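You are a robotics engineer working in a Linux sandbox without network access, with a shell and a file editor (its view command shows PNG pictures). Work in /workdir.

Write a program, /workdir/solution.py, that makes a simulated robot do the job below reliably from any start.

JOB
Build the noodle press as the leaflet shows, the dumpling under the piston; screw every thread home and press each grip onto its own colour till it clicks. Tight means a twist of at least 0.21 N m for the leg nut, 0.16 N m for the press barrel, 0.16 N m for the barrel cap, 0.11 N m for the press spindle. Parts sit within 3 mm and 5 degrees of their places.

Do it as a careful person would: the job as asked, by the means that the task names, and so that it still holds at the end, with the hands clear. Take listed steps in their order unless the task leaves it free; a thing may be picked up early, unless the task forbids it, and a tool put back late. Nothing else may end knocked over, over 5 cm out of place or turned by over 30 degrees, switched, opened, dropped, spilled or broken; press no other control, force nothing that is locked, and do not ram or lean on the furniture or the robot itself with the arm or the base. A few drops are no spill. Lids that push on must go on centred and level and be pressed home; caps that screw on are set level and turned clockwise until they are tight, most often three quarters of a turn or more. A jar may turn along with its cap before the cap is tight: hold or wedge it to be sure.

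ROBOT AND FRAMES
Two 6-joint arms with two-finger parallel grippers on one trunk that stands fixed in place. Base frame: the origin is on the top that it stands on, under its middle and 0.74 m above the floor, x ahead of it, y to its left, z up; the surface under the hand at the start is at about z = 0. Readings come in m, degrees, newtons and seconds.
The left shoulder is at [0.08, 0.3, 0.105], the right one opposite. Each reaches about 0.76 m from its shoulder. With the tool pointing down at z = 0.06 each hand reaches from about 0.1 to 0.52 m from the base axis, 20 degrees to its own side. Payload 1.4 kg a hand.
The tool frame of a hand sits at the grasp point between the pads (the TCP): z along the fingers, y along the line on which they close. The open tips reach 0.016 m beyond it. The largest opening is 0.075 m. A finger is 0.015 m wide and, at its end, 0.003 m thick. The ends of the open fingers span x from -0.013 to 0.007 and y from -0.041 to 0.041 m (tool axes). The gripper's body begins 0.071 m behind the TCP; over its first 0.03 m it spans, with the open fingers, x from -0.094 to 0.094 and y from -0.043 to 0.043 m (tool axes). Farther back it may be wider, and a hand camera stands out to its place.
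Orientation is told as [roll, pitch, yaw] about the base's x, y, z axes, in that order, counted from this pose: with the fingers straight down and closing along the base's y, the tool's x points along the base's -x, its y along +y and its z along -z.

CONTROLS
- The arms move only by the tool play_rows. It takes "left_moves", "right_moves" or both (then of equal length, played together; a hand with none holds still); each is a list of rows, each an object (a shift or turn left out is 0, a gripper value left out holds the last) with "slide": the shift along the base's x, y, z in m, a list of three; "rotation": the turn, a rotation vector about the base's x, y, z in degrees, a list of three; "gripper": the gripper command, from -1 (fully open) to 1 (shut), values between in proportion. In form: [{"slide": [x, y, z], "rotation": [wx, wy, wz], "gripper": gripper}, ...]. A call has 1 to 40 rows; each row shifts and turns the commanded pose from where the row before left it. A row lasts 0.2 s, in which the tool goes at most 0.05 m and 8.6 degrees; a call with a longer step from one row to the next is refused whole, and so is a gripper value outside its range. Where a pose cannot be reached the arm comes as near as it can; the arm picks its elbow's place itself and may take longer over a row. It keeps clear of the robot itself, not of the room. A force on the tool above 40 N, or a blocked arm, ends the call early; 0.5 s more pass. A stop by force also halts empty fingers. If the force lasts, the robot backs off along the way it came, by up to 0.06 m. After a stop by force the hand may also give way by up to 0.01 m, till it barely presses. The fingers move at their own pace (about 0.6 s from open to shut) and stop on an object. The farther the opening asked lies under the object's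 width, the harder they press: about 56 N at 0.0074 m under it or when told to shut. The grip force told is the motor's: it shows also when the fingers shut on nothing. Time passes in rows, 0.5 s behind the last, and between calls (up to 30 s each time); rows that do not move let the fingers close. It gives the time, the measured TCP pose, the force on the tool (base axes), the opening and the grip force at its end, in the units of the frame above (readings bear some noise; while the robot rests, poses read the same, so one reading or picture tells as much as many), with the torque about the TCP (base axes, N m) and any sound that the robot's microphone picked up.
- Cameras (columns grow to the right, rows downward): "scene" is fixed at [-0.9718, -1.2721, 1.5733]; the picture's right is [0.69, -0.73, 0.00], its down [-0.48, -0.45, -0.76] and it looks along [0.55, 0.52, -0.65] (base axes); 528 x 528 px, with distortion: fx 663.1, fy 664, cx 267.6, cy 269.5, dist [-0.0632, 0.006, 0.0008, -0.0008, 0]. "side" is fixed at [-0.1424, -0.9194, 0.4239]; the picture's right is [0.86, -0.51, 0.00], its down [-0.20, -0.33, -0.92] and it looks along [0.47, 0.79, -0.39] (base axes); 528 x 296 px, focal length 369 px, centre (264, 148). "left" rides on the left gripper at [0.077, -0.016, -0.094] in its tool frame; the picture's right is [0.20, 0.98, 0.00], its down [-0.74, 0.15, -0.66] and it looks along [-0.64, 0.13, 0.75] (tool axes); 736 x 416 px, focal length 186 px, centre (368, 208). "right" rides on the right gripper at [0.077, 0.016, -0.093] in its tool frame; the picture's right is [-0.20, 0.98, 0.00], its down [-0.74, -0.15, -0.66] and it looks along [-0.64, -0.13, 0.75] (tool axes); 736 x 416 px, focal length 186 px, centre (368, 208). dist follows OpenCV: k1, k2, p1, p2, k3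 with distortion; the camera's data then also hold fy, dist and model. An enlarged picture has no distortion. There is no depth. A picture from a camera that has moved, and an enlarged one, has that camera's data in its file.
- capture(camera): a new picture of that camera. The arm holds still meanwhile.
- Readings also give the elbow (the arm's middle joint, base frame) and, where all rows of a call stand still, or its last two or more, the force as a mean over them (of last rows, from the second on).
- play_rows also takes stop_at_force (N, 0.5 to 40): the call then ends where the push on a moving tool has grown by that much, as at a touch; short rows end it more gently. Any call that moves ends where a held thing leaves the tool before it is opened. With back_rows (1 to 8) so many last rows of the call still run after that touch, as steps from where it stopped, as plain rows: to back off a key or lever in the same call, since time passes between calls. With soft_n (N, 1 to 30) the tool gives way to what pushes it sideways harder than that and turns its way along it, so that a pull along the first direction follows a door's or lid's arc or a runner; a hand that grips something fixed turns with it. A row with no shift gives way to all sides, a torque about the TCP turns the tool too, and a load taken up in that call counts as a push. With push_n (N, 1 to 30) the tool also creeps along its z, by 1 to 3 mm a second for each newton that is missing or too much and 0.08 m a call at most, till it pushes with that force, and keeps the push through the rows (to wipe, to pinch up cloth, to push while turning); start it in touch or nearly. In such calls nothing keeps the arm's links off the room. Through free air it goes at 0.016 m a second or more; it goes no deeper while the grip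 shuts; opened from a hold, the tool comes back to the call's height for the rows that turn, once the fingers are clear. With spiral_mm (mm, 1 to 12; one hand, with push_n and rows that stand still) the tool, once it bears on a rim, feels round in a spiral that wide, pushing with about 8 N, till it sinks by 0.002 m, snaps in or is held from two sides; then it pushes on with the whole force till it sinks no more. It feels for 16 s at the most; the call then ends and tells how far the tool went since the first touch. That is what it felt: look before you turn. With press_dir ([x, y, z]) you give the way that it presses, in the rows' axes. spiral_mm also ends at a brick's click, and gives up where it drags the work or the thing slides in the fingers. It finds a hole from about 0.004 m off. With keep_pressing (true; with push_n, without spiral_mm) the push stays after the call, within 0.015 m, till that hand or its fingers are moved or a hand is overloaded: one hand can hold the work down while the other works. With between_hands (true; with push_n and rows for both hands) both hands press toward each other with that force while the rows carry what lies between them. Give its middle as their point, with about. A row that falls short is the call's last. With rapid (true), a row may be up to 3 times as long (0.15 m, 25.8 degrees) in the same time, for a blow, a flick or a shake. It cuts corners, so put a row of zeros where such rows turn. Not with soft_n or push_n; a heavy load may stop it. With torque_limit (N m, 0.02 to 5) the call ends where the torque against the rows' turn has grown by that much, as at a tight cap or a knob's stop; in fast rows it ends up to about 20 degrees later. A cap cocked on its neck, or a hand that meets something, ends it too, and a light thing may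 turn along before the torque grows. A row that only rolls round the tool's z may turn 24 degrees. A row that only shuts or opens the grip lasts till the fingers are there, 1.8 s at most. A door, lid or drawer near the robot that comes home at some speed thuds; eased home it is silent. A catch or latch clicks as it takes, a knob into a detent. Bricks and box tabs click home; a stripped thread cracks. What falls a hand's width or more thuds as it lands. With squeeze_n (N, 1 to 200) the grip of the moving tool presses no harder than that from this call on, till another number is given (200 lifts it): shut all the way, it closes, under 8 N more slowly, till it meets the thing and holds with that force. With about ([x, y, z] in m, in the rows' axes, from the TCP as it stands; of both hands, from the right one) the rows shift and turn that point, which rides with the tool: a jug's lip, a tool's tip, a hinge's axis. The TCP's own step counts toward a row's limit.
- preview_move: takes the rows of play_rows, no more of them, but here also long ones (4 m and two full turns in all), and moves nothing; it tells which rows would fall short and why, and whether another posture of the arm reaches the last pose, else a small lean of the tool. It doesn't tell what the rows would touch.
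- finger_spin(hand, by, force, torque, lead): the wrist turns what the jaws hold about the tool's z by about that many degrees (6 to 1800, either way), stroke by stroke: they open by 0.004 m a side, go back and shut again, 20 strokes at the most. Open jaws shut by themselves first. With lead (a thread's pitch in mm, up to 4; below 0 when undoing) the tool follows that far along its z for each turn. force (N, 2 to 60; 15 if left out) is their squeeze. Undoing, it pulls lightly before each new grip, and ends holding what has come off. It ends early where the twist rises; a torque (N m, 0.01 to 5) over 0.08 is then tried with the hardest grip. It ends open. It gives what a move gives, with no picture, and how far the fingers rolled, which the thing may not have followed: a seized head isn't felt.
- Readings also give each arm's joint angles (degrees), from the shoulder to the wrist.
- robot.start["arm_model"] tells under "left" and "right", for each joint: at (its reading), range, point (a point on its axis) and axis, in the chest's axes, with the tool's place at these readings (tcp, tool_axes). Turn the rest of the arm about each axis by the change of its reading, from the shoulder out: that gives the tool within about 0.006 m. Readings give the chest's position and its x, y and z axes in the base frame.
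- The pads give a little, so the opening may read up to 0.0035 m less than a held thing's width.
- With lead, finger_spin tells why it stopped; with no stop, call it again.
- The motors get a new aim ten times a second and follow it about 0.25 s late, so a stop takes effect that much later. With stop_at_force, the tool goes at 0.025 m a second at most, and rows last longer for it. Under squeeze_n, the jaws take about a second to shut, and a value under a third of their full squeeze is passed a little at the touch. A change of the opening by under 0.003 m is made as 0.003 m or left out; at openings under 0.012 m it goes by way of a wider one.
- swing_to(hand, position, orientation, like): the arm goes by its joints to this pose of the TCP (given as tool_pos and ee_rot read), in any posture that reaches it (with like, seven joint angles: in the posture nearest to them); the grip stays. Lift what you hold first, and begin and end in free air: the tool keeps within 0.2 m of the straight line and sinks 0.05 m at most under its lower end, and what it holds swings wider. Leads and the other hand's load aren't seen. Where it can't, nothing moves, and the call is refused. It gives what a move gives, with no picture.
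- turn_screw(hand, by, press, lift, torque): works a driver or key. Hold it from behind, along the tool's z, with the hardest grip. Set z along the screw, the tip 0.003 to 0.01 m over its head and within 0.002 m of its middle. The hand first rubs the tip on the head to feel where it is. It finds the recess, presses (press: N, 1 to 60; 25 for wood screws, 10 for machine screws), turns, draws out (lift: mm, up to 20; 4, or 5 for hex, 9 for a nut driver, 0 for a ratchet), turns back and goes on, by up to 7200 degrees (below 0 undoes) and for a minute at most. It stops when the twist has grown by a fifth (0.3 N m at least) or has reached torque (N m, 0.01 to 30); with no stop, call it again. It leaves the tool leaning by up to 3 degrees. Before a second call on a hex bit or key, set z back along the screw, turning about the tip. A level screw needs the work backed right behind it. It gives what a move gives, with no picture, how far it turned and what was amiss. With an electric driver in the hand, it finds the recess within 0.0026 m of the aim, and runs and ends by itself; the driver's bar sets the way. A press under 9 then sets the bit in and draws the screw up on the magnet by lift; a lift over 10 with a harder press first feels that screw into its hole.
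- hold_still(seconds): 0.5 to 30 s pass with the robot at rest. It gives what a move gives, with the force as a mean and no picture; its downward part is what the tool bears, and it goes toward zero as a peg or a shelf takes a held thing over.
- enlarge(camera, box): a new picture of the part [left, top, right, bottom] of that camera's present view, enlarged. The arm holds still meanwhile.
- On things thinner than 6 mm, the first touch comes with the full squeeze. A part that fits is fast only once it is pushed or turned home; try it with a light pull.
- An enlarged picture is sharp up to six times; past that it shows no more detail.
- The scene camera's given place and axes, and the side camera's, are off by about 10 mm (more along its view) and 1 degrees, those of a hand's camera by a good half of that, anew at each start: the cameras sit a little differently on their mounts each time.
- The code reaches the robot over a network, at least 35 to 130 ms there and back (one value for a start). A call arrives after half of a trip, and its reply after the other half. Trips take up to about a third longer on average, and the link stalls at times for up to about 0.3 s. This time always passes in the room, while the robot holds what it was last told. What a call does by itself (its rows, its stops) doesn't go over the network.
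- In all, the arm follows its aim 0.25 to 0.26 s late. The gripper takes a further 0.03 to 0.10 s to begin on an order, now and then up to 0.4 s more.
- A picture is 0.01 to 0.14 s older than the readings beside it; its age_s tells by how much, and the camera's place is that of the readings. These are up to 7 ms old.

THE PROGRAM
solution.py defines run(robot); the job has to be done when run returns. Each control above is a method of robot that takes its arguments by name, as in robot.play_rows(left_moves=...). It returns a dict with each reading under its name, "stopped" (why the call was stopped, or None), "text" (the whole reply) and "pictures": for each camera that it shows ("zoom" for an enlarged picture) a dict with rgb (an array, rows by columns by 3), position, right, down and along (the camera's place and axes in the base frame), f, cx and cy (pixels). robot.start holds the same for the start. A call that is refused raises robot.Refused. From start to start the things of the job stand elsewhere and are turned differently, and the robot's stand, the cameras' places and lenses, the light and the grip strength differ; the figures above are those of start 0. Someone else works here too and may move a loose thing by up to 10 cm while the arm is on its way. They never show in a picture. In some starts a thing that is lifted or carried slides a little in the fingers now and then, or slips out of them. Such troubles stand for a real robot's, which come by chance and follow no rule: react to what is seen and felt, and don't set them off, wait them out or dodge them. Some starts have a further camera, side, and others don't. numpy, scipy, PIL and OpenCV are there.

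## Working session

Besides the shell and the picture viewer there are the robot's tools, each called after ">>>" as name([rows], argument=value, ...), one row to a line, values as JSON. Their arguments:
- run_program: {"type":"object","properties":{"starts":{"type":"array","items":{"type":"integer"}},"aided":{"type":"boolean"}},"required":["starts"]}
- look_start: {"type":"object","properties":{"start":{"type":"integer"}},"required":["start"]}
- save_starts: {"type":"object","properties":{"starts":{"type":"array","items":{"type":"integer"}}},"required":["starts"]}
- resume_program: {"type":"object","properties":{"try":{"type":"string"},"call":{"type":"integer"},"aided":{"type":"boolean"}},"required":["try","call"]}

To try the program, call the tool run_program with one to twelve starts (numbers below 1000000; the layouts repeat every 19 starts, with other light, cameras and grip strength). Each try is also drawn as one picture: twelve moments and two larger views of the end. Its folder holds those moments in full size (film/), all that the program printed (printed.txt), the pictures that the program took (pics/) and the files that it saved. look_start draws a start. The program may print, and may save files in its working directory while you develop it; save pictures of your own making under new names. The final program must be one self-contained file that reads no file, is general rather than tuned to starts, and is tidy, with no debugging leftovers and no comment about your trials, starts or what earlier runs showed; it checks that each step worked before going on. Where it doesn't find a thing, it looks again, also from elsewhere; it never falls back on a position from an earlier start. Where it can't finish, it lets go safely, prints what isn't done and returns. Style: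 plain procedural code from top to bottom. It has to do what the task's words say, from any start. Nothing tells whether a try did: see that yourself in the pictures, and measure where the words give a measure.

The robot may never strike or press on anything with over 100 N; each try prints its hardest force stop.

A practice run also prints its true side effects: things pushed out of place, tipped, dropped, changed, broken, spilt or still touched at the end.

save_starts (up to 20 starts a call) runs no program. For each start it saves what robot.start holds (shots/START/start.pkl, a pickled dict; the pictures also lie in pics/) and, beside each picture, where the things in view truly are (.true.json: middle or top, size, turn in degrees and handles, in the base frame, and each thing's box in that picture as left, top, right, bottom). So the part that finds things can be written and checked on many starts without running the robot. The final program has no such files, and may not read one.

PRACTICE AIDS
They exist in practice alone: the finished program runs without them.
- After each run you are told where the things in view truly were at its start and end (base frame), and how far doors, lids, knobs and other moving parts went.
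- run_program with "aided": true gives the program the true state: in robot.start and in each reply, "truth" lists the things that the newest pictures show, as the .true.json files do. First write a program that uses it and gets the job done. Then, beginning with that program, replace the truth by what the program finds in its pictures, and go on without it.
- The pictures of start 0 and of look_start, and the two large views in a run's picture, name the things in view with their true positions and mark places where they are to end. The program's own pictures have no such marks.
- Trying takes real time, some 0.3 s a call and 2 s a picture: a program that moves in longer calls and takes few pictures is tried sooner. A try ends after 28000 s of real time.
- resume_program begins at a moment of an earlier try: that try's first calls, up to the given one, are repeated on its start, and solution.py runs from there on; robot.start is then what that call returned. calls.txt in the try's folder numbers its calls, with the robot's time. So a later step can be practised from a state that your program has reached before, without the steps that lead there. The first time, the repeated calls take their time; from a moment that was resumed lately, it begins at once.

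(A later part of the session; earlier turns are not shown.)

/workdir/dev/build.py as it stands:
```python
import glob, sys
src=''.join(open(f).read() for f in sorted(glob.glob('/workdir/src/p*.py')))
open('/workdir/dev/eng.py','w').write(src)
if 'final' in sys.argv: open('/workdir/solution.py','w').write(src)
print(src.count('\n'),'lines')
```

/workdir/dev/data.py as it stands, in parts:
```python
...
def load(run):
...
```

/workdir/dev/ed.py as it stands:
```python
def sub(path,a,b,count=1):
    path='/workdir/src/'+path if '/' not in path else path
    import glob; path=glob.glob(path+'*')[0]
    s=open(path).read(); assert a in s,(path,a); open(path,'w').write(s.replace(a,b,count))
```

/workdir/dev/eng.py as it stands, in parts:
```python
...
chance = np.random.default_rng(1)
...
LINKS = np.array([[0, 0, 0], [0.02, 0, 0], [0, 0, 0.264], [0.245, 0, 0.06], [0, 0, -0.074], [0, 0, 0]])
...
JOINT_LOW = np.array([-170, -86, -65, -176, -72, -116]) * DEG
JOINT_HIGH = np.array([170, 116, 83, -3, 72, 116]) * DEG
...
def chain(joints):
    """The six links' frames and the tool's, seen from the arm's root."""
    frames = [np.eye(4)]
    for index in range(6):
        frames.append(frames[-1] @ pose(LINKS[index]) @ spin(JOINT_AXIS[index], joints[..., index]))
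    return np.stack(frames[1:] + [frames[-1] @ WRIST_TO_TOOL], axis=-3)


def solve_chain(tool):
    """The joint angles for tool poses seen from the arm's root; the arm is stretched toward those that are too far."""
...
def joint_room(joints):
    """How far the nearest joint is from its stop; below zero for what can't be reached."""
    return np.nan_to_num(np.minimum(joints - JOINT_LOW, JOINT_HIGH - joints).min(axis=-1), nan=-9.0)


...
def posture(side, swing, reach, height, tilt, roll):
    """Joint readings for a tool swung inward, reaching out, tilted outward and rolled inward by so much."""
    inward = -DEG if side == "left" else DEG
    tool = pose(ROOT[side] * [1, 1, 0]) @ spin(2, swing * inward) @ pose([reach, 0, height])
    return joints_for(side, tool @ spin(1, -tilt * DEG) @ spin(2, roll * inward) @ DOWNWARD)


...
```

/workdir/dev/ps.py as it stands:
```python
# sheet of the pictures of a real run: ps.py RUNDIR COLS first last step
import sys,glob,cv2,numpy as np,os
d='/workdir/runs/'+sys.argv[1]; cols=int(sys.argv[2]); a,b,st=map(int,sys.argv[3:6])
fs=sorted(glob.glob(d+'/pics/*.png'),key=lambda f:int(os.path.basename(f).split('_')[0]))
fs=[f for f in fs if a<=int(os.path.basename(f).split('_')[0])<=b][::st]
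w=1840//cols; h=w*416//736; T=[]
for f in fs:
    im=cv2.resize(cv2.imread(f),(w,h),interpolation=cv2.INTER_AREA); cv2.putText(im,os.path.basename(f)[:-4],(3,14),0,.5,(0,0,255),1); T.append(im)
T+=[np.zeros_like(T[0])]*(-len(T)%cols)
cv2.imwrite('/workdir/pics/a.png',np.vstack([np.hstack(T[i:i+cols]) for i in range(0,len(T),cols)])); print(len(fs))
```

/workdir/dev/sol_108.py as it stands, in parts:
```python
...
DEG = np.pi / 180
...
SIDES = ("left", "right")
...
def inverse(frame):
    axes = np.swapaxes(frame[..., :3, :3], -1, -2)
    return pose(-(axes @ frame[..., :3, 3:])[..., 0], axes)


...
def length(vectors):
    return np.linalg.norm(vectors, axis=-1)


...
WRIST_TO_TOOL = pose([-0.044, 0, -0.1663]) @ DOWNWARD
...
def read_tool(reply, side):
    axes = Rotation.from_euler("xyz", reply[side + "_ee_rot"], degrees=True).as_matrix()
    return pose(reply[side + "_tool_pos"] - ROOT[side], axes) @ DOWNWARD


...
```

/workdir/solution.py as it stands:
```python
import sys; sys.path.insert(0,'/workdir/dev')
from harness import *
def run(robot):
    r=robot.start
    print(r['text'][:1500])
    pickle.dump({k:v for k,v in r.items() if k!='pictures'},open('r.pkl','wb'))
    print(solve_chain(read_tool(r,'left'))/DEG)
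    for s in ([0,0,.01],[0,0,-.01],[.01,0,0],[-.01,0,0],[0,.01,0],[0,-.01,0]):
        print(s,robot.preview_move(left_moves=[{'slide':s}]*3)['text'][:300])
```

>>> resume_program(try="108_start211", call=146, aided=true)

```text
start 211: the program ran to its end; ended at 190 s after 6 calls; force stops 0; side effects: none; picture: runs/109_start211/film.png
truly, at the start (base frame, m): press base middle [0.188, -0.054, 0.018], turned 107.0 degrees; noodle dish middle [0.168, 0.456, 0.014], turned -174.0 degrees; press leg middle [0.411, -0.177, 0.054], turned -81.0 degrees; press leg middle [0.419, -0.226, 0.054], turned -81.0 degrees; press leg middle [0.427, -0.276, 0.054], turned -81.0 degrees; press top plate middle [0.255, 0.209, 0.009], turned 97.0 degrees; noodle die middle [0.441, 0.003, 0.008], turned 168.0 degrees; rice dumpling middle [0.516, 0.412, 0.018], turned 87.0 degrees; press piston middle [0.155, -0.424, 0.015], turned -28.0 degrees; leg nut middle [0.343, -0.241, 0.007], turned -87.0 degrees; leg nut middle [0.164, -0.274, 0.007], turned -24.0 degrees; leg nut middle [0.428, -0.44, 0.007], turned -16.0 degrees; press barrel middle [0.332, 0.402, 0.039], turned 110.0 degrees; barrel cap middle [0.306, -0.463, 0.014], turned -24.0 degrees; press spindle middle [0.437, -0.335, 0.046], turned 9.0 degrees; red spindle grip middle [0.254, -0.279, 0.011], turned 138.0 degrees
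truly, at the end (base frame, m): press base middle [0.188, -0.054, 0.018], turned 107.0 degrees; noodle dish middle [0.168, 0.456, 0.014], turned -174.0 degrees; press leg middle [0.411, -0.177, 0.054], turned -81.0 degrees; press leg middle [0.419, -0.226, 0.054], turned -81.0 degrees; press leg middle [0.427, -0.276, 0.054], turned -81.0 degrees; press top plate middle [0.255, 0.209, 0.009], turned 97.0 degrees; noodle die middle [0.441, 0.003, 0.008], turned 168.0 degrees; rice dumpling middle [0.516, 0.412, 0.018], turned 87.0 degrees; press piston middle [0.155, -0.424, 0.015], turned -28.0 degrees; leg nut middle [0.343, -0.241, 0.007], turned -87.0 degrees; leg nut middle [0.164, -0.274, 0.007], turned -24.0 degrees; leg nut middle [0.428, -0.44, 0.007], turned -16.0 degrees; press barrel middle [0.332, 0.402, 0.039], turned 110.0 degrees; barrel cap middle [0.306, -0.463, 0.014], turned -24.0 degrees; press spindle middle [0.437, -0.335, 0.046], turned 9.0 degrees; red spindle grip middle [0.254, -0.279, 0.011], turned 138.0 degrees
t: 189.3
left_tool_pos: [0.0629, 0.1384, 0.509]
left_ee_rot: [79.0, -67.6, -179.0]
left_wrist_force: [-0.2, 0.1, 0.5]
left_ft_torque: [-0.04, 0.33, 0.02]
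left_finger_gap: 0.075
left_finger_force: 0.0
left_joint angles: [171.7, -31.8, 0.0, 53.3, 82.1, 161.9, -9.1]
left_elbow: [0.1779, 0.3171, 0.3291]
left hand out of reach, approached as far as the arm can: row 6 (row 6: joint 1, 4 at its end (1 is at the shoulder); short by 0.02 m and 8.0 degrees)
right_tool_pos: [0.19, -0.4739, 0.2368]
right_ee_rot: [1.2, -19.3, -61.9]
right_wrist_force: [0.0, 0.2, 0.6]
right_ft_torque: [-0.02, -0.01, 0.01]
right_finger_gap: 0.075
right_finger_force: 0.1
right_joint angles: [-53.6, -14.1, 0.0, 90.2, 84.7, 91.6, 7.9]
right_elbow: [0.0339, -0.2641, 0.3609]
left joints allow a turn about the tool's z of: [10.0, 0.0]
chest position: [-0.0, 0.0, 0.1049]
chest axes: [[1.0, 0.0, 0.0], [0.0, 1.0, 0.0], [0.0, 0.0, 1.0]]
[  8.292 -13.724 -32.207 122.288 -72.045 170.973]
[0, 0, 0.01] left hand would fall short: row 3 (row 3: joint 4 at its end (1 is at the shoulder); short by 0.01 m and 0.0 degrees; no clear posture reaches the last pose from here; it does with the tool turned by [-7.0, 0.0, 13.0] degrees about the base axes)
[0, 0, -0.01] every row is in reach
[0.01, 0, 0] left hand would fall short: row 3 (row 3: joint 1, 4 at its end (1 is at the shoulder); short by 0.012 m and 1.0 degrees; no clear posture reaches the last pose from here; it does with the tool turned by [5.0, -2.0, 14.0] degrees about the base axes)
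[-0.01, 0, 0] left hand would fall short: row 3 (row 3: joint 1, 4 at its end (1 is at the shoulder); short by 0.01 m and 1.0 degrees; no clear posture reaches the last pose from here; it does with the tool turned by [-7.0, 0.0, 13.0] degrees about the base axes)
[0, 0.01, 0] every row is in reach
[0, -0.01, 0] left hand would fall short: row 1, 2, 3 (row 1: joint 1, 4 at its end (1 is at the shoulder); short by 0.01 m and 0.0 degrees; another posture of the arm reaches the last pose)
```

```bash
cd /workdir && cp dev/sol_108.py solution.py && cat > /tmp/out.py <<'E'
from harness import *
import glob
for f in sorted(glob.glob('/workdir/runs/10[0-6]*/log.pkl')):
    L=pickle.load(open(f,'rb')); o=[]
    for n,c,kw,d in L:
        if 'left_tool_pos' in d:
            for s in SIDES:
                if s+'_moves' in kw:
                    w=read_tool(d,s)@inverse(WRIST_TO_TOOL); o.append((round(length(w[:2,3])*1000),n,round(np.arctan2(w[1,3],w[0,3])/DEG)))
    o.sort(); print(f.split('/')[-2],len(L),o[:4],'max swing',max(abs(x[2]) for x in o))
E
PYTHONPATH=dev:$PYTHONPATH timeout 300 python /tmp/out.py; grep -n "joint_room" src/*.py | cut -c1-170
```

```text
100_start17 1195 [(57, 1131, 31), (58, 1132, 63), (74, 1127, 12), (74, 1129, 12)] max swing 83
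100_start18 1246 [(49, 983, 46), (70, 995, 39), (71, 996, 39), (71, 997, 39)] max swing 90
101_start0 1313 [(44, 1119, 42), (91, 1178, 20), (92, 1176, 20), (92, 1177, 20)] max swing 166
101_start12 1000 [(119, 887, 39), (126, 892, 27), (132, 884, 36), (133, 888, 41)] max swing 92
101_start8 1225 [(69, 1152, 102), (75, 1210, -64), (76, 1146, 62), (76, 1148, 62)] max swing 105
101_start9 261 [(146, 161, -26), (150, 131, -117), (165, 69, -29), (172, 115, -17)] max swing 117
102_start1 1186 [(76, 1062, -27), (89, 1074, -42), (113, 1063, -23), (118, 1070, -32)] max swing 126
102_start12 1095 [(60, 1030, 13), (74, 1020, 45), (93, 1021, 34), (96, 1029, 21)] max swing 90
102_start13 1384 [(92, 1285, -9), (107, 1296, 0), (108, 1294, 1), (115, 1287, -9)] max swing 118
102_start14 1097 [(108, 789, 6), (108, 790, 6), (108, 905, -15), (111, 998, -16)] max swing 101
102_start16 1088 [(78, 987, -12), (102, 975, 14), (104, 976, 6), (107, 825, 8)] max swing 82
102_start18 1088 [(70, 987, 52), (85, 873, 49), (85, 874, 49), (90, 975, 63)] max swing 89
102_start2 1299 [(60, 1181, 66), (62, 1185, 42), (79, 1168, 63), (94, 1169, 61)] max swing 102
102_start9 1174 [(73, 1092, 30), (86, 1106, 42), (93, 1094, 24), (99, 1103, 42)] max swing 96
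103_start1 1502 [(114, 658, -22), (126, 441, -94), (128, 653, -37), (129, 654, -37)] max swing 94
103_start10 1466 [(130, 225, -81), (135, 229, -77), (135, 1378, -116), (135, 1382, -112)] max swing 116
103_start13 1630 [(134, 1392, -48), (134, 1393, -49), (134, 1395, -49), (135, 623, -52)] max swing 88
103_start15 1556 [(150, 99, 57), (152, 103, 57), (155, 26, -41), (156, 104, 51)] max swing 77
103_start16 989 [(129, 194, -18), (134, 381, -21), (135, 379, -21), (136, 259, -36)] max swing 125
103_start18 440 [(156, 20, 16), (166, 146, -53), (167, 148, -53), (167, 174, -63)] max swing 84
104_start0 3300 [(29, 350, 51), (43, 362, 120), (50, 361, 57), (56, 337, 67)] max swing 154
104_start10 2053 [(69, 998, 18), (104, 997, 9), (105, 994, 9), (105, 996, 9)] max swing 118
104_start17 2750 [(25, 2677, 7), (53, 2665, 11), (61, 2680, -11), (63, 2669, 7)] max swing 107
104_start4 1836 [(104, 1394, 7), (118, 990, 25), (141, 1520, -4), (142, 1514, -4)] max swing 111
104_start6 3211 [(108, 3198, -52), (118, 3209, -49), (122, 1895, -74), (126, 3200, -52)] max swing 91
104_start7 2486 [(63, 979, 6), (77, 980, -25), (101, 974, -1), (101, 975, -1)] max swing 121
105_start114 1376 [(62, 404, 117), (73, 1283, 26), (102, 1271, 41), (106, 1280, 32)] max swing 161
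105_start117 1364 [(56, 1269, -1), (60, 1270, 54), (76, 1263, -10), (76, 1267, -10)] max swing 84
105_start118 1466 [(69, 1423, 10), (71, 1420, 17), (71, 1422, 16), (74, 1406, -2)] max swing 122
105_start119 1212 [(45, 1136, -15), (66, 1130, -16), (66, 1132, -15), (66, 1134, -16)] max swing 120
105_start120 1385 [(103, 1371, -33), (106, 1369, -43), (106, 1370, -43), (122, 1382, -25)] max swing 84
105_start121 1670 [(61, 703, -3), (76, 1590, -32), (88, 1593, -4), (89, 704, -32)] max swing 131
105_start124 1180 [(60, 1066, -4), (75, 1076, 15), (104, 1070, 7), (104, 1071, 7)] max swing 88
105_start131 876 [(106, 782, 76), (111, 779, 58), (128, 783, 57), (129, 784, 21)] max swing 100
106_start134 832 [(91, 621, -60), (135, 294, -8), (142, 292, -8), (143, 291, -8)] max swing 122
106_start135 1520 [(94, 606, 10), (136, 1317, 55), (141, 1320, 66), (146, 1472, 57)] max swing 99
106_start141 1723 [(74, 1529, 100), (82, 1523, 44), (82, 1525, 45), (82, 1527, 45)] max swing 135
106_start142 1407 [(132, 1122, -55), (132, 1124, -53), (132, 1125, -53), (132, 1128, -53)] max swing 87
106_start144 912 [(128, 752, 34), (154, 84, -6), (161, 105, -82), (166, 89, -29)] max swing 84
106_start145 1186 [(55, 1106, 29), (72, 1094, 25), (93, 1098, 29), (93, 1105, 29)] max swing 93
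106_start146 1772 [(95, 1508, -28), (100, 1522, -16), (116, 1511, -27), (119, 1510, -28)] max swing 120
106_start147 1217 [(66, 1134, -14), (75, 1145, -37), (104, 1135, -18), (105, 1138, -26)] max swing 101
src/p1_arm.py:135:def joint_room(joints):
src/p5_motion.py:152:    reachable = joint_room(joints) > 0
src/p5_motion.py:218:        ends, turns = ends[joint_room(ends) > DEG], length(twists[joint_room(ends) > DEG, 3:])
src/p5_motion.py:246:    vias = vias[(joint_room(vias) > 4 * DEG) & (room_at(side, vias) > room + 0.005)]
src/p5_motion.py:289:    for corners in ways_to(side, goal) if joint_room(goal) > 0 else ():
src/p5_motion.py:300:    way = [goal, *way_out(side, goal)] if joint_room(goal) > 0 else [goal]
src/p6_finding.py:294:    joints = joints[joint_room(joints) > 4 * DEG][:300]
src/p7_handling.py:73:    room, reach = joint_room(joints), length(tools[..., :2, 3] - ROOT[side][:2])
src/p9_screwing.py:38:    return sweeps_of((joint_room(joints) > 4 * DEG) & (clearance(side, joints, gap, skip=[name, OTHER[side]]) > 0))
src/p9_screwing.py:49:    reached, lifted = (joint_room(joints_round(side, name, grasps, height)) > 4 * DEG for height in (0.0, rise))
```

```bash
cd /workdir && awk '$4=="enlarge"||$4=="capture"{printf "%s:%d:%s ", $1,$2,substr($4,1,1)} $2>900{exit}' runs/108_start213/calls.txt; echo; python dev/ps.py 108_start213 8 290 560 1
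```

```text
5:7:c 8:15:c 9:15:e 11:19:c 12:19:e 14:21:c 15:22:e 17:24:c 18:24:e 20:27:c 21:27:e 23:31:c 24:31:e 26:37:c 27:37:e 30:41:c 31:41:e 33:45:c 34:45:e 37:54:c 38:55:e 40:57:c 41:58:e 43:61:c 44:61:e 46:65:c 47:65:e 49:68:c 50:69:e 52:74:c 53:74:e 55:77:c 56:77:e 59:84:c 60:85:e 63:94:c 64:95:e 65:95:e 66:96:e 67:96:e 68:97:e 69:97:e 70:98:e 72:101:c 73:101:e 74:102:e 75:103:e 76:103:e 79:106:c 80:107:e 81:107:e 82:108:e 83:108:e 86:111:c 88:115:c 89:115:e 91:119:c 94:122:c 97:127:c 99:130:c 101:134:c 102:134:e 104:137:c 105:137:e 108:144:c 109:144:e 110:145:e 111:145:e 113:147:c 114:148:e 115:148:e 119:153:c 120:154:e 123:157:e 129:163:e 131:165:e 134:171:e 141:180:e 144:182:e 149:192:c 150:193:e 155:199:e 159:203:e 161:205:e 164:211:e 178:231:e 182:237:c 183:237:e 185:240:e 191:246:e 193:248:e 196:253:e 211:275:e 215:281:c 216:281:e 218:284:e 224:290:e 226:292:e 229:297:e 235:306:e 237:308:e 243:317:e 245:319:e 254:331:e 256:333:e 265:345:e 267:346:e 273:356:e 275:358:e 282:369:e 284:371:e 290:380:e 292:382:e 294:384:e 300:393:e 302:395:e 304:397:e 305:400:e 306:400:e 310:406:e 317:415:e 321:420:e 322:424:e 332:438:c 333:438:e 337:441:e 343:447:e 346:450:e 351:457:e 357:466:e 359:468:e 366:478:e 368:479:e 375:490:e 377:492:e 383:500:e 385:502:e 391:512:e 393:514:e 402:527:e 404:529:e 411:538:e 413:540:e 422:553:e 424:555:e 426:557:e 427:560:e 428:561:e 432:566:e 439:576:e 442:580:e 443:583:e 452:596:c 453:597:e 456:599:e 459:602:e 462:605:e 467:612:e 473:621:e 475:623:e 482:633:e 484:635:e 493:647:e 495:649:e 501:658:e 503:660:e 510:670:e 512:672:e 527:694:e 531:700:c 532:700:e 534:702:e 540:709:e 542:711:e 546:718:e 561:744:e 568:751:c 569:752:e 572:754:e 577:759:e 580:761:e 585:768:e 591:776:e 593:778:e 602:790:e 603:791:e 611:811:e 617:831:e 624:851:e 629:870:e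 635:890:e 
64
```

View /workdir/pics/a.png

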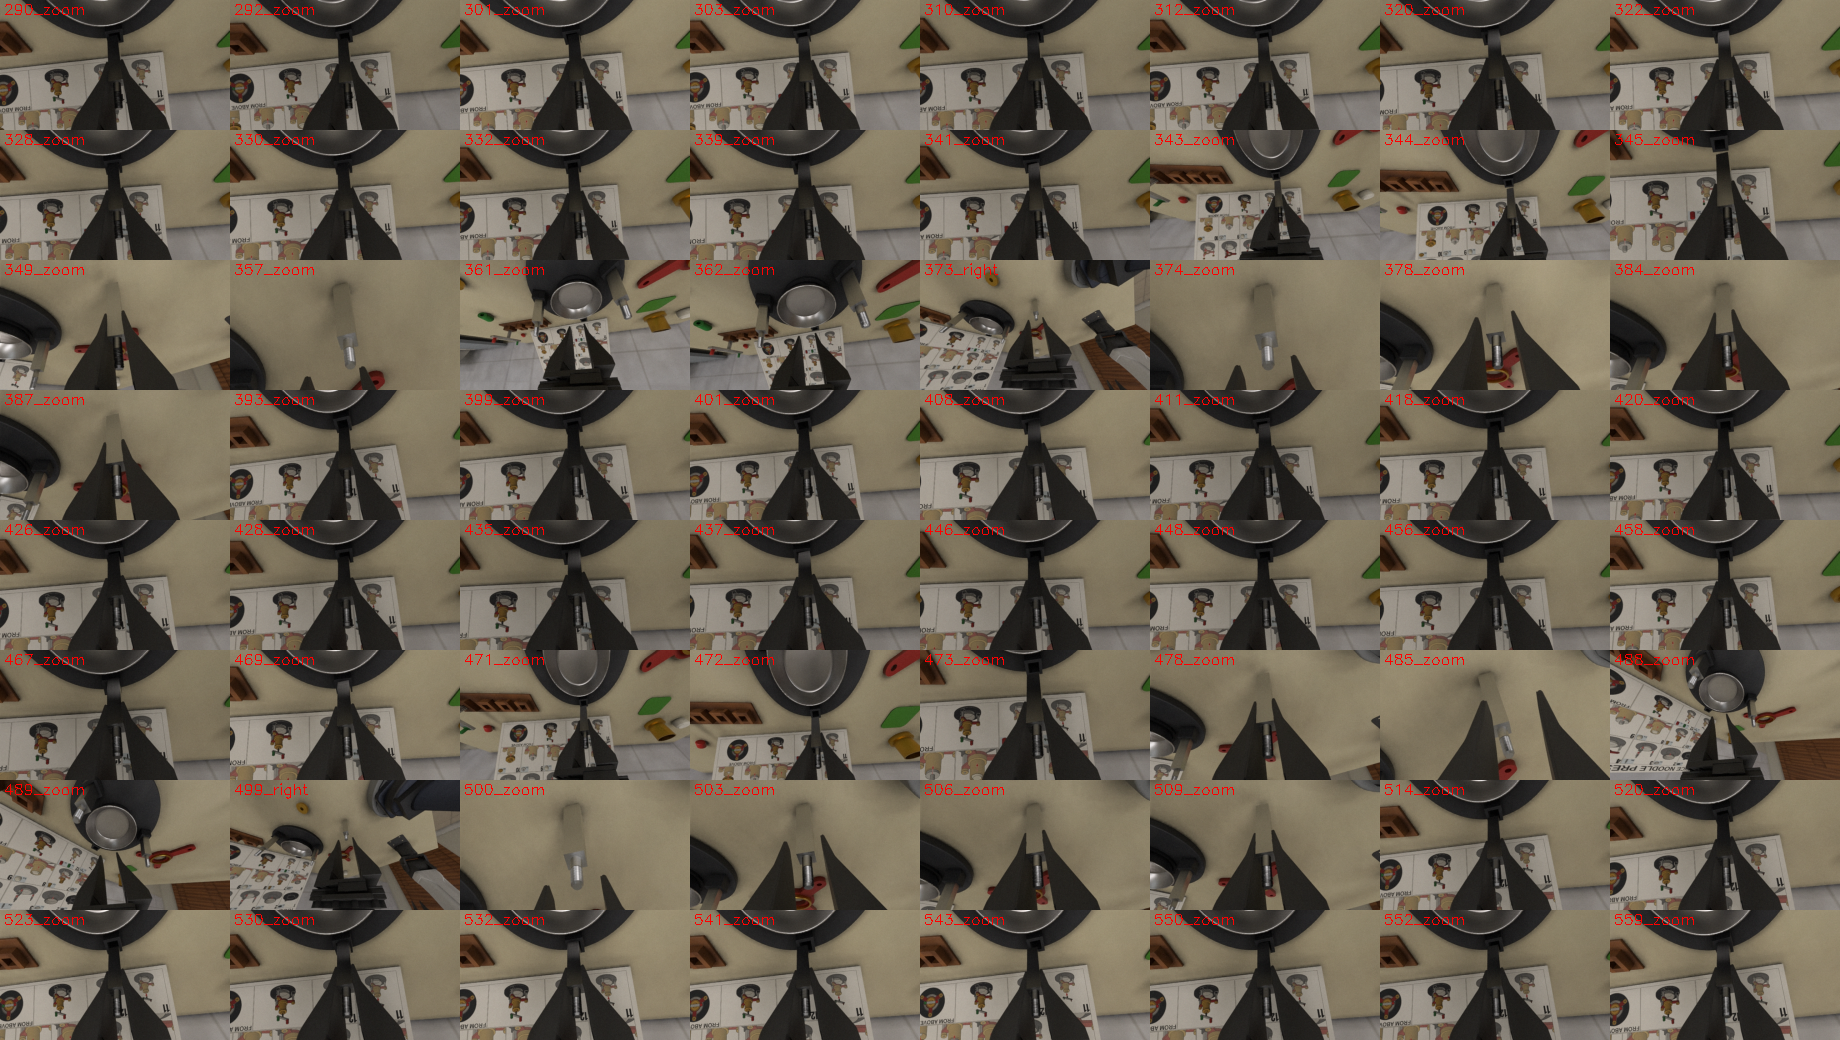

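```bash
cd /workdir && python - <<'E'
import cv2,numpy as np,json
d='runs/108_start213/pics/'
T=[]
for n in (393,399,401,408,418,426,435,446,456,467,520,530,541,550,559):
    im=cv2.imread(d+'%03d_zoom.png'%n)[30:230,280:480]
    im=(255*(im/255.)**.5).astype(np.uint8); im=cv2.resize(im,(368,368),interpolation=cv2.INTER_CUBIC); cv2.putText(im,str(n),(3,14),0,.5,(0,0,255),1); T.append(im)
    j=json.load(open(d+'%03d_zoom.json'%n)); print(n,j['position'],j['along'])
cv2.imwrite('pics/a.png',np.vstack([np.hstack(T[i:i+5]) for i in (0,5,10)]))
E
```

```text
393 [0.3329, -0.122, 0.1892] [0.7491, -0.0458, -0.6609]
399 [0.3223, -0.1283, 0.1717] [0.7904, -0.0027, -0.6127]
401 [0.323, -0.1283, 0.1809] [0.7937, -0.0017, -0.6083]
408 [0.3199, -0.1304, 0.1747] [0.7731, 0.026, -0.6337]
418 [0.3242, -0.1332, 0.1726] [0.7902, 0.0237, -0.6124]
426 [0.3215, -0.1314, 0.1735] [0.7825, 0.0116, -0.6225]
435 [0.3173, -0.1319, 0.1753] [0.773, 0.0428, -0.6331]
446 [0.3255, -0.1369, 0.1721] [0.7897, 0.0572, -0.6108]
456 [0.323, -0.1354, 0.1744] [0.7791, 0.0404, -0.6256]
467 [0.3184, -0.1339, 0.1755] [0.7676, 0.039, -0.6399]
520 [0.3287, -0.1229, 0.1758] [0.7618, -0.0435, -0.6463]
530 [0.3237, -0.1238, 0.176] [0.7621, -0.0362, -0.6464]
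541 [0.3279, -0.126, 0.1754] [0.7716, -0.0433, -0.6346]
550 [0.3253, -0.1241, 0.1757] [0.7662, -0.0414, -0.6412]
559 [0.3235, -0.1196, 0.175] [0.7652, -0.0761, -0.6393]
```

View /workdir/pics/a.png

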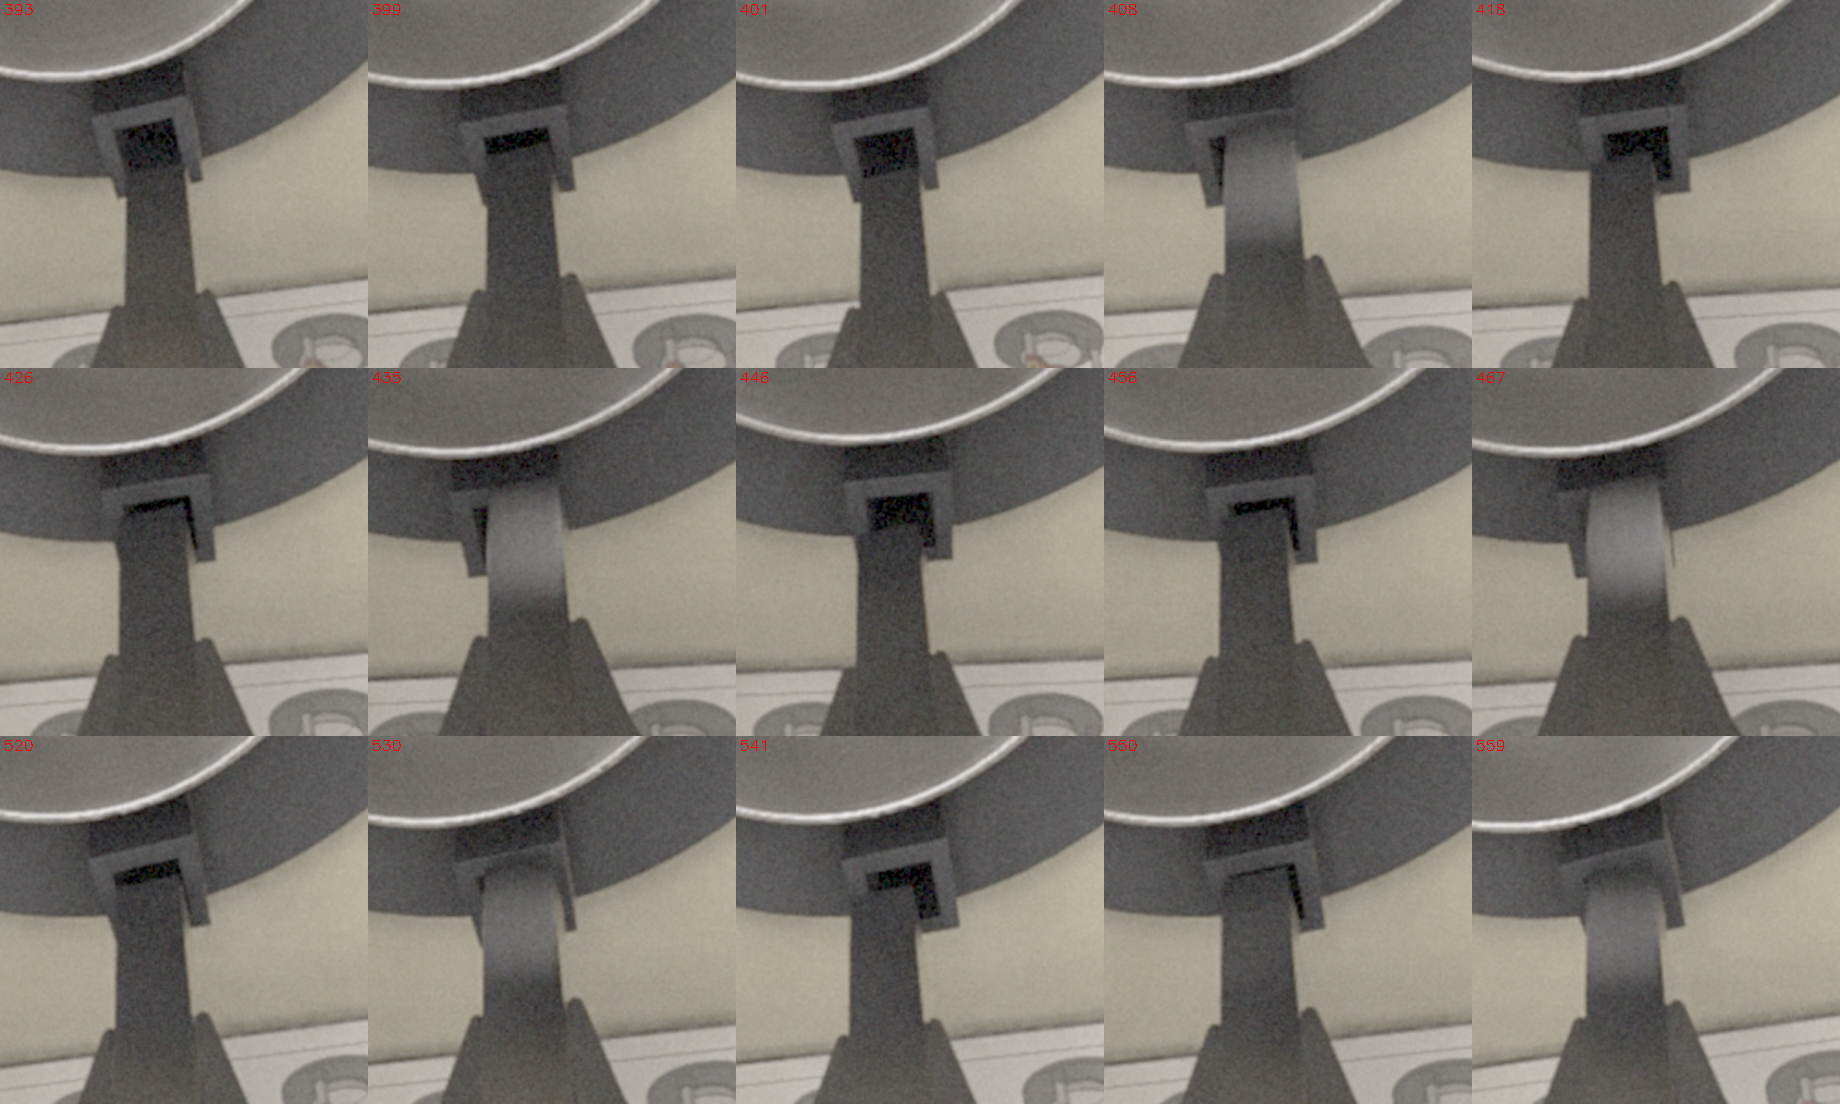

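```bash
cd /workdir && grep -A34 "take leg 3" runs/106_start146/trace.txt | head -50 | cut -c1-190; cat > /tmp/legs.py <<'E'
import glob,re,collections
C=collections.defaultdict(list)
for f in sorted(glob.glob('/workdir/runs/10[0-6]*/trace.txt')):
    cur=None
    for l in open(f):
        m=re.match(r'\[\d+ t\d+\] take (\w+)( \d| grip)? (\w+) cost .* tilt (\d+)',l)
        if m: cur=[m.group(1),int(m.group(4)),0]
        elif cur and ' fit [' in l: cur[2]+=1
        elif cur and ('entered' in l or 'NOT ENT' in l):
            C[cur[0]].append((cur[1],(cur[2]+1)//2 if 'NOT' not in l else 99)); cur=None
for k,v in C.items():
    print(k,sorted(collections.Counter(n for t,n in v).items()))
D=collections.defaultdict(list)
for t,n in C['leg']: D[t].append(n)
for t in sorted(D): print(t,sorted(collections.Counter(D[t]).items()))
E
python /tmp/legs.py
```

```text
[195 t247] take leg 3 left cost 2.12 placing 0.96 tilt 30 [ 0.451 -0.045  0.007]
   [215 t268] fit [-1.7  1.4 33.8 -0.5 -0. ] [-1.5  1.6 33.9 -0.4 -0.6] F[4 0 0] T-0.05 g13.3 [([0.48, 0.167], -118.0, 1, 0.047)]
   [221 t277] fit [ 4.6 -0.2 21.5  0.4 -1.1] [ 5.1 -0.1 22.   0.4 -1.3] F[-4  1  2] T-0.01 g13.3 [([0.483, 0.162], -118.0, 1, 0.036)]
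   [223 t279] fit [ 6.1  0.4 30.8  0.6 -1.4] [ 6.1 -0.1 29.6  0.9 -1.1] F[ 1 -1 -3] T0.00 g13.3 [([0.484, 0.162], -118.0, 1, 0.043)]
   [229 t288] fit [ 3.1  1.  21.4 -0.2 -0.7] [ 4.6  2.3 21.8 -0.2 -0.7] F[-4  3  1] T-0.03 g13.3 [([0.483, 0.166], -119.0, 1, 0.036)]
   [231 t290] fit [ 4.5  1.8 30.9 -0.2 -0.7] [ 4.4  1.8 30.3 -0.1 -0.7] F[ 0  0 -4] T-0.01 g13.3 [([0.483, 0.166], -119.0, 1, 0.044)]
   [237 t298] fit [ 1.  -2.5 21.1 -0.  -0.6] [ 2.2 -2.9 21.4 -0.1 -0.7] F[ 1 -1  7] T0.01 g13.3 [([0.479, 0.163], -120.0, 1, 0.036)]
   [239 t300] fit [ 0.2 -3.4 28.8 -0.2 -0.3] [-0.1 -3.4 28.4 -0.1 -0.3] F[ 0  0 -3] T0.01 g13.3 [([0.477, 0.163], -120.0, 1, 0.042)]
   [245 t308] fit [ 4.   2.5 21.   0.1 -0.8] [ 4.6  3.4 21.4 -0.  -0.8] F[2 0 5] T0.01 g13.3 [([0.483, 0.167], -118.0, 1, 0.036)]
   [247 t309] fit [ 5.3  3.2 31.2 -0.3 -0.8] [ 5.3  3.  30.9 -0.2 -0.8] F[-2  1 -3] T0.02 g13.3 [([0.484, 0.166], -118.0, 1, 0.045)]
   [253 t318] fit [ 0.8 -1.7 20.8  0.3 -0.7] [ 1.4 -1.3 21.2  0.3 -0.7] F[-5  1  0] T0.03 g13.3 [([0.478, 0.164], -118.0, 1, 0.036)]
   [254 t320] lowered [ 1.4 -1.1 20.5  0.5 -1. ] F[-1  1 10] T-0.05 g13.3 [([0.478, 0.164], -118.0, 1, 0.036)]
   [255 t320] fit [ 1.4 -1.1 20.5  0.5 -1. ] [ 1.5 -1.2 20.9  0.4 -1. ] F[-1  1 10] T-0.05 g13.3 [([0.478, 0.164], -118.0, 1, 0.036)]
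   [257 t322] fit [ 1.5 -1.6 30.8  0.4 -1.4] [ 1.3 -1.5 30.2  0.5 -1.4] F[ 0  0 -3] T-0.03 g13.3 [([0.478, 0.164], -118.0, 1, 0.044)]
   [263 t330] SLID leg 3 0.90 [ 4.4  1.2  1.9  0.6 -5.5  3. ]
   [263 t330] fit [ 4.   2.1 20.6 -0.  -0.9] [ 9.   3.7 23.4  0.3 -6.5] F[-5  2  0] T-0.03 g13.3 [([0.483, 0.167], -120.0, 1, 0.036)]
   [265 t332] fit [ 8.5  3.7 29.2  0.2 -6.5] [ 8.   3.6 28.4  0.1 -5.9] F[ 0  1 -4] T0.02 g13.3 [([0.482, 0.167], -120.0, 1, 0.04)]
   [271 t341] fit [ 2.7 -1.6 21.7  0.4 -1. ] [ 3.2 -1.9 22.5  0.2 -0.1] F[2 0 8] T0.03 g13.3 [([0.479, 0.162], -122.0, 4, 0.036)]
   [273 t343] fit [ 2.2 -1.6 31.2  0.2  0.3] [ 1.7 -2.  31.1  0.2  0.2] F[-4  1 -2] T0.00 g13.3 [([0.478, 0.163], -122.0, 4, 0.044)]
   [279 t351] fit [ 2.4  2.4 22.2 -0.1 -0.8] [ 3.1  3.4 22.6 -0.3 -0.7] F[2 0 6] T-0.04 g13.3 [([0.482, 0.167], -122.0, 3, 0.036)]
   [281 t352] fit [ 2.2  3.2 30.4 -0.2 -0.5] [ 1.9  2.8 29.8 -0.2 -0.4] F[-1  0 -3] T0.01 g13.3 [([0.48, 0.167], -122.0, 4, 0.043)]
   [282 t354] NOT ENTERED [ 1.7  2.4 55.3 -0.2 -0.4] F[-4  1 -3] T0.05 g13.3
leg 3: it did not go in
[283 t354] set down leg 3
   [288 t365] lowered [1.1 0.9 0.8 0.2 0.4] F[ 0 -2  7] T0.00 g13.3 [([0.149, 0.538], -2.0, 2, 0.0)]
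   [294 t373] looked from elsewhere base 0.75 [([0.41, 0.203], 2.0, 0, 0.0)]
[294 t373] press at [0.403 0.205] 2 [([0.41, 0.203, 0.018], 2.0, 0, [0.0, 0.036])]
[294 t373] take leg 3 left cost 1.77 placing 0.95 tilt 15 [ 0.14   0.541 -0.   ]
   [315 t398] fit [ 0.7  0.1 33.1 -0.4  0. ] [ 0.8  0.8 32.9 -0.5  0. ] F[ 2 -1  0] T-0.02 g13.3 [([0.48, 0.166], -118.0, 2, 0.047)]
   [321 t406] fit [ 3.6  0.4 21.   0.5 -1.1] [ 4.1  0.7 21.4  0.6 -1.2] F[-4  1 -2] T0.06 g13.3 [([0.482, 0.164], -119.0, 0, 0.036)]
   [323 t408] fit [ 4.8  1.4 31.8  0.8 -1.4] [ 4.6  0.9 31.6  0.7 -1.4] F[-4  2 -3] T0.01 g13.3 [([0.482, 0.164], -119.0, 0, 0.046)]
   [329 t416] fit [ 2.   1.7 20.9 -0.1 -1. ] [ 2.2  2.5 21.5 -0.1 -1.1] F[-4  2  1] T-0.04 g13.3 [([0.482, 0.167], -119.0, 1, 0.036)]
   [331 t418] fit [ 3.5  2.7 31.  -0.1 -1.2] [ 3.2  2.7 30.8 -0.1 -1.1] F[-5  2 -2] T0.01 g13.3 [([0.483, 0.167], -119.0, 1, 0.045)]
   [337 t426] fit [ 3.6 -0.5 20.9  0.5 -1.2] [ 4.2 -0.1 21.5  0.6 -1.3] F[-5  2  0] T0.00 g13.3 [([0.482, 0.163], -118.0, 0, 0.036)]
   [339 t428] fit [ 6.1  1.1 31.9  0.8 -1.6] [ 5.3 -0.  31.8  0.7 -1.6] F[-4  1 -3] T0.01 g13.3 [([0.483, 0.163], -118.0, 0, 0.046)]
   [345 t436] fit [ 2.2  0.5 20.8 -0.1 -0.8] [ 2.8  2.2 21.8 -0.1 -1. ] F[-4  3  3] T-0.03 g13.3 [([0.483, 0.166], -118.0, 1, 0.036)]
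   [347 t437] fit [ 4.   1.8 30.5 -0.2 -1.2] [ 3.5  2.  30.  -0.2 -1.1] F[-5  2 -2] T0.02 g13.3 [([0.483, 0.166], -118.0, 1, 0.044)]
   [353 t445] fit [ 2.5 -1.8 21.4  0.5 -0.8] [ 2.9 -1.7 21.8  0.6 -0.7] F[-6  1  1] T0.08 g13.3 [([0.481, 0.162], -119.0, 0, 0.036)]
   [355 t447] fit [ 2.9 -1.8 29.1  0.6 -0.7] [ 2.6 -1.9 28.6  0.6 -0.7] F[ 1  0 -1] T0.03 g13.3 [([0.481, 0.162], -119.0, 0, 0.042)]
   [361 t455] fit [ 1.2  1.3 21.9 -0.  -0.7] [ 1.4  1.9 22.1 -0.  -0.7] F[-4  1  0] T-0.05 g13.3 [([0.482, 0.166], -115.0, 1, 0.036)]
   [363 t457] fit [-0.6  1.6 30.3 -0.1 -0.5] [-0.8  1.1 29.9 -0.  -0.4] F[-2  1 -3] T0.01 g13.3 [([0.48, 0.166], -115.0, 1, 0.043)]
   [369 t465] fit [ 4.1  1.3 21.6  0.5 -1.2] [ 4.3  1.2 22.   0.5 -1.2] F[-3  1  1] T0.02 g13.3 [([0.483, 0.164], -120.0, 0, 0.036)]
   [371 t467] fit [ 3.7  2.5 31.9  0.6 -1.2] [ 3.7  2.2 31.7  0.6 -1.2] F[-4  1 -2] T0.00 g13.3 [([0.483, 0.165], -120.0, 0, 0.045)]
   [377 t475] fit [ 3.3  1.  21.7 -0.3 -1. ] [ 3.6  1.6 22.1 -0.3 -1. ] F[-3  2  1] T-0.02 g13.3 [([0.483, 0.165], -115.0, 1, 0.036)]
   [379 t476] fit [ 3.3  1.7 33.4 -0.3 -1.1] [ 3.2  1.5 33.2 -0.3 -1.1] F[-5  1 -3] T-0.01 g13.3 [([0.483, 0.165], -115.0, 1, 0.047)]
   [380 t478] NOT ENTERED [ 4.3  1.2 59.8 -0.3 -1.1] F[-5  1 -4] T0.00 g13.3
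leg 3: it did not go in
[381 t478] set down leg 3
   [386 t488] lowered [ 3.  -0.2  1.5  0.   0.7] F[ 0 -2 13] T-0.01 g13.3 [([0.109, 0.521], -15.0, 2, 0.0)]
   [393 t496] looked from elsewhere base 0.76 [([0.41, 0.203], 2.0, 0, 0.0)]
dish [(1, 35), (2, 1)]
leg [(1, 74), (2, 20), (3, 5), (4, 2), (5, 3), (6, 1), (99, 5)]
plate [(1, 28), (2, 6), (3, 1)]
nut [(1, 88), (2, 13), (3, 2), (4, 1), (6, 2), (99, 1)]
die [(1, 32), (2, 3), (99, 1)]
barrel [(1, 65), (2, 1), (3, 1)]
dumpling [(1, 58), (2, 2), (3, 1)]
piston [(1, 29)]
cap [(1, 20), (2, 9), (3, 1)]
spindle [(1, 26), (2, 1)]
red [(1, 21), (2, 2), (3, 1), (8, 1), (99, 1)]
green [(1, 23), (5, 1), (99, 1)]
0 [(1, 1)]
8 [(1, 26), (2, 5), (3, 1)]
15 [(1, 28), (2, 10), (3, 3), (4, 2), (5, 3), (99, 3)]
23 [(1, 13), (2, 4), (99, 1)]
30 [(1, 5), (2, 1), (3, 1), (6, 1), (99, 1)]
38 [(1, 1)]
```

```bash
cd /workdir && PYTHONPATH=dev:$PYTHONPATH python - <<'E'
from ed import sub
sub('p1','''    """How far the nearest joint is from its stop; below zero for what can't be reached."""
    return np.nan_to_num(np.minimum(joints - JOINT_LOW, JOINT_HIGH - joints).min(axis=-1), nan=-9.0)
''','''    """How far the nearest joint is from its stop; below zero for what can't be reached.

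    The first joint's axis counts as a stop for the wrist: across it, the arm would be in another posture.
    """
    pitches = np.cumsum(joints[..., 1:4], axis=-1)
    wrist_out = LINKS[1, 0] + np.cos(pitches) @ LINKS[2:5, 0] + np.sin(pitches) @ LINKS[2:5, 2]
    room = np.minimum(joints - JOINT_LOW, JOINT_HIGH - joints).min(axis=-1)
    return np.nan_to_num(np.minimum(room, (wrist_out - 0.03) / 0.1), nan=-9.0)
''')
sub('p6','''    worth = 1 / (1 + (length(cells - centre) / reach) ** 6)
''','''    worth = (length(cells) > 0.07) / (1 + (length(cells - centre) / reach) ** 6)
''')
E
python dev/build.py; cat > /tmp/t.py <<'E'
from harness import *
q=chance.uniform(JOINT_LOW,JOINT_HIGH,(20000,6))
ok=joint_room(q)>0
b=solve_chain(chain(q)[:,6])
print(ok.mean(), np.abs(b-q).max(axis=1)[ok].max(), (np.abs(b-q).max(axis=1)[~ok]>.01).mean())
E
PYTHONPATH=dev:$PYTHONPATH python /tmp/t.py; cat src/p3_belief.py | sed -n 1,140p
```

```text
2899 lines
0.771 6.283185307179588 0.8554585152838428


# ---------------------------------------------------------------- what is believed

SLOTS = 36
DRIFT = np.array([0.45 * MM] * 3 + [0.1 * DEG] * 3)
FIXED = np.full(6, 1e-6)
belief = {"value": {}, "parent": {}, "slot": {}, "cover": np.zeros((6 * SLOTS, 6 * SLOTS))}
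parts = {}
arms = {side: {} for side in SIDES}


def spread(sideways, upward, tilt, yaw):
    """Standard deviations of a pose along and about its own axes, given in mm and degrees."""
    return np.array([sideways * MM, sideways * MM, upward * MM, tilt * DEG, tilt * DEG, yaw * DEG])


def slot(name):
    first = 6 * belief["slot"].setdefault(name, len(belief["slot"]))
    return slice(first, first + 6)


def believe(name, value, deviations, parent=None):
    """Sets a pose, or six numbers, afresh."""
    belief["value"][name], belief["parent"][name] = value, parent
    cover, own = belief["cover"], slot(name)
    cover[own, :] = cover[:, own] = 0
    cover[own, own] = np.diag(np.square(deviations))


def doubt(name, deviations, at=np.eye(4)):
    """Allows for a part having moved by about so much along and about the axes of a frame that is given in its own."""
    belief["cover"][slot(name), slot(name)] += adjoint(at) @ np.diag(np.square(deviations)) @ adjoint(at).T


def loosen(name, deviations):
    """The same along the axes of what holds the part: in a hand it swings about the pads, on the table about its middle."""
    holder, frame = belief["parent"][name], inverse(belief["value"][name])
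    pivot = frame @ pose(PAD) if holder in SIDES else pose(shape_of(name)["middle"] * (holder is None), frame[:3, :3])
    doubt(name, deviations, pivot)


def turn_round(name):
    """Swaps the two ends of a part, or of the spindle's bar."""
    span = 70.4 * MM if kind_of(name) == "leg" else 2 * parts[name]["middle"][2]
    flip = spin(2, np.pi) if name == "spindle" else raised(span) @ DOWNWARD
    change = np.eye(6 * SLOTS)
    change[slot(name), slot(name)] = adjoint(inverse(flip))
    belief["value"][name], belief["cover"] = belief["value"][name] @ flip, change @ belief["cover"] @ change.T


def doubt_arm(side):
    """Forgets an arm's calibration, but for its wrist's offsets as a first guess."""
    offsets = belief["value"].get(side + " offsets", np.zeros(6)) * [0, 0, 0, 1, 1, 0]
    unknown = {
        "root": (pose(ROOT[side]), spread(8, 6, 0.6, 1)),
        "offsets": (offsets, np.array([1, 1, 1.5, 3, 3, 3]) * DEG),
        "sag": (np.array([0, 0.05, 0.05, 0.4, 0.4, 0]) * DEG, np.array([0, 0.06, 0.08, 0.3, 0.3, 0.3]) * DEG),
        "play": (np.zeros(6), np.array([0.05, 0.1, 0.1, 0.1, 0.1, 0.1]) * DEG),
        "drift": (np.eye(4), DRIFT),
        "camera": (camera_mount(side), spread(4, 4, 0.5, 0.5)),
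    }
    for key, (value, deviations) in unknown.items():
        believe(f"{side} {key}", value, deviations, side if key == "camera" else None)


def note_joints(side, joints):
    """The part of the arm's error that no model explains is renewed as the arm moves."""
    arm, own = arms[side], slot(side + " drift")
    step = joints - arm.get("joints", joints)
    kept = np.exp(-length(step) / 0.7)
    belief["value"][side + " drift"] = nudge(kept * twist_of(belief["value"][side + " drift"]))
    belief["cover"][own, :] *= kept
    belief["cover"][:, own] *= kept
    doubt(side + " drift", DRIFT * np.sqrt(1 - kept**2))
    arm["joints"], arm["slack"] = joints, np.clip(arm.get("slack", 0) + step / (0.15 * DEG), -1, 1)


def error_terms(side, joints):
    torques = gravity_torques(joints)
    loaded = np.where([0, 1, 1, 1, 1, 0], np.tanh(torques / 0.05), arms[side]["slack"])
    return {"offsets": np.ones(6), "sag": torques, "play": loaded}


def joint_errors(side, joints):
    return sum(belief["value"][f"{side} {key}"] * term for key, term in error_terms(side, joints).items())


def true_chain(side, joints):
    """Where the links and the tool truly are when the joints read so."""
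    frames = belief["value"][side + " root"] @ chain(joints + joint_errors(side, joints))
    frames[..., 6, :, :] = frames[..., 6, :, :] @ belief["value"][side + " drift"]
    return frames


def joints_for(side, tool, roughly=False):
    """The joint readings at which the tool is truly at these poses; NaN where they are far out of reach."""
    value = belief["value"]
    joints = solve_chain(inverse(value[side + " root"]) @ tool @ inverse(value[side + " drift"]))
    errors = value[side + " offsets"] if roughly else joint_errors(side, joints - value[side + " offsets"])
    swing, elbow = joints[..., :1] * np.sign(ROOT[side][1]) / DEG, joints[..., 2:3] / DEG
    return np.where((swing < 140) & (elbow > -72) & (elbow < 86), joints - errors, np.nan)


def where(name):
    """The pose of a part, a camera or (by its side) a tool in the world, whose z is 0 on the table."""
    if name is None:
        return np.eye(4)
    if name in SIDES:
        return true_chain(name, arms[name]["joints"])[6]
    return where(belief["parent"][name]) @ belief["value"][name]


def sensitivity(name):
    """How that pose moves in the world with each number of the belief."""
    result = np.zeros((6, 6 * SLOTS))
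    if name in SIDES:
        joints = arms[name]["joints"]
        frames = true_chain(name, joints)
        axes = np.array([adjoint(frame)[:, 3 + axis] for frame, axis in zip(frames, JOINT_AXIS)]).T
        for key, term in error_terms(name, joints).items():
            result[:, slot(f"{name} {key}")] = axes * term
        result[:, slot(name + " root")] = adjoint(belief["value"][name + " root"])
        result[:, slot(name + " drift")] = adjoint(frames[6])
    elif name is not None:
        result = sensitivity(belief["parent"][name])
        result[:, slot(name)] = adjoint(where(name))
    return result


def relative_sensitivity(name, reference):
    return adjoint(inverse(where(name))) @ (sensitivity(name) - sensitivity(reference))


def deviations_of(name, reference=None):
    rows = relative_sensitivity(name, reference)
    return np.sqrt(np.abs(np.diag(rows @ belief["cover"] @ rows.T)))


def absorb(rows, root, found, left_over):
```

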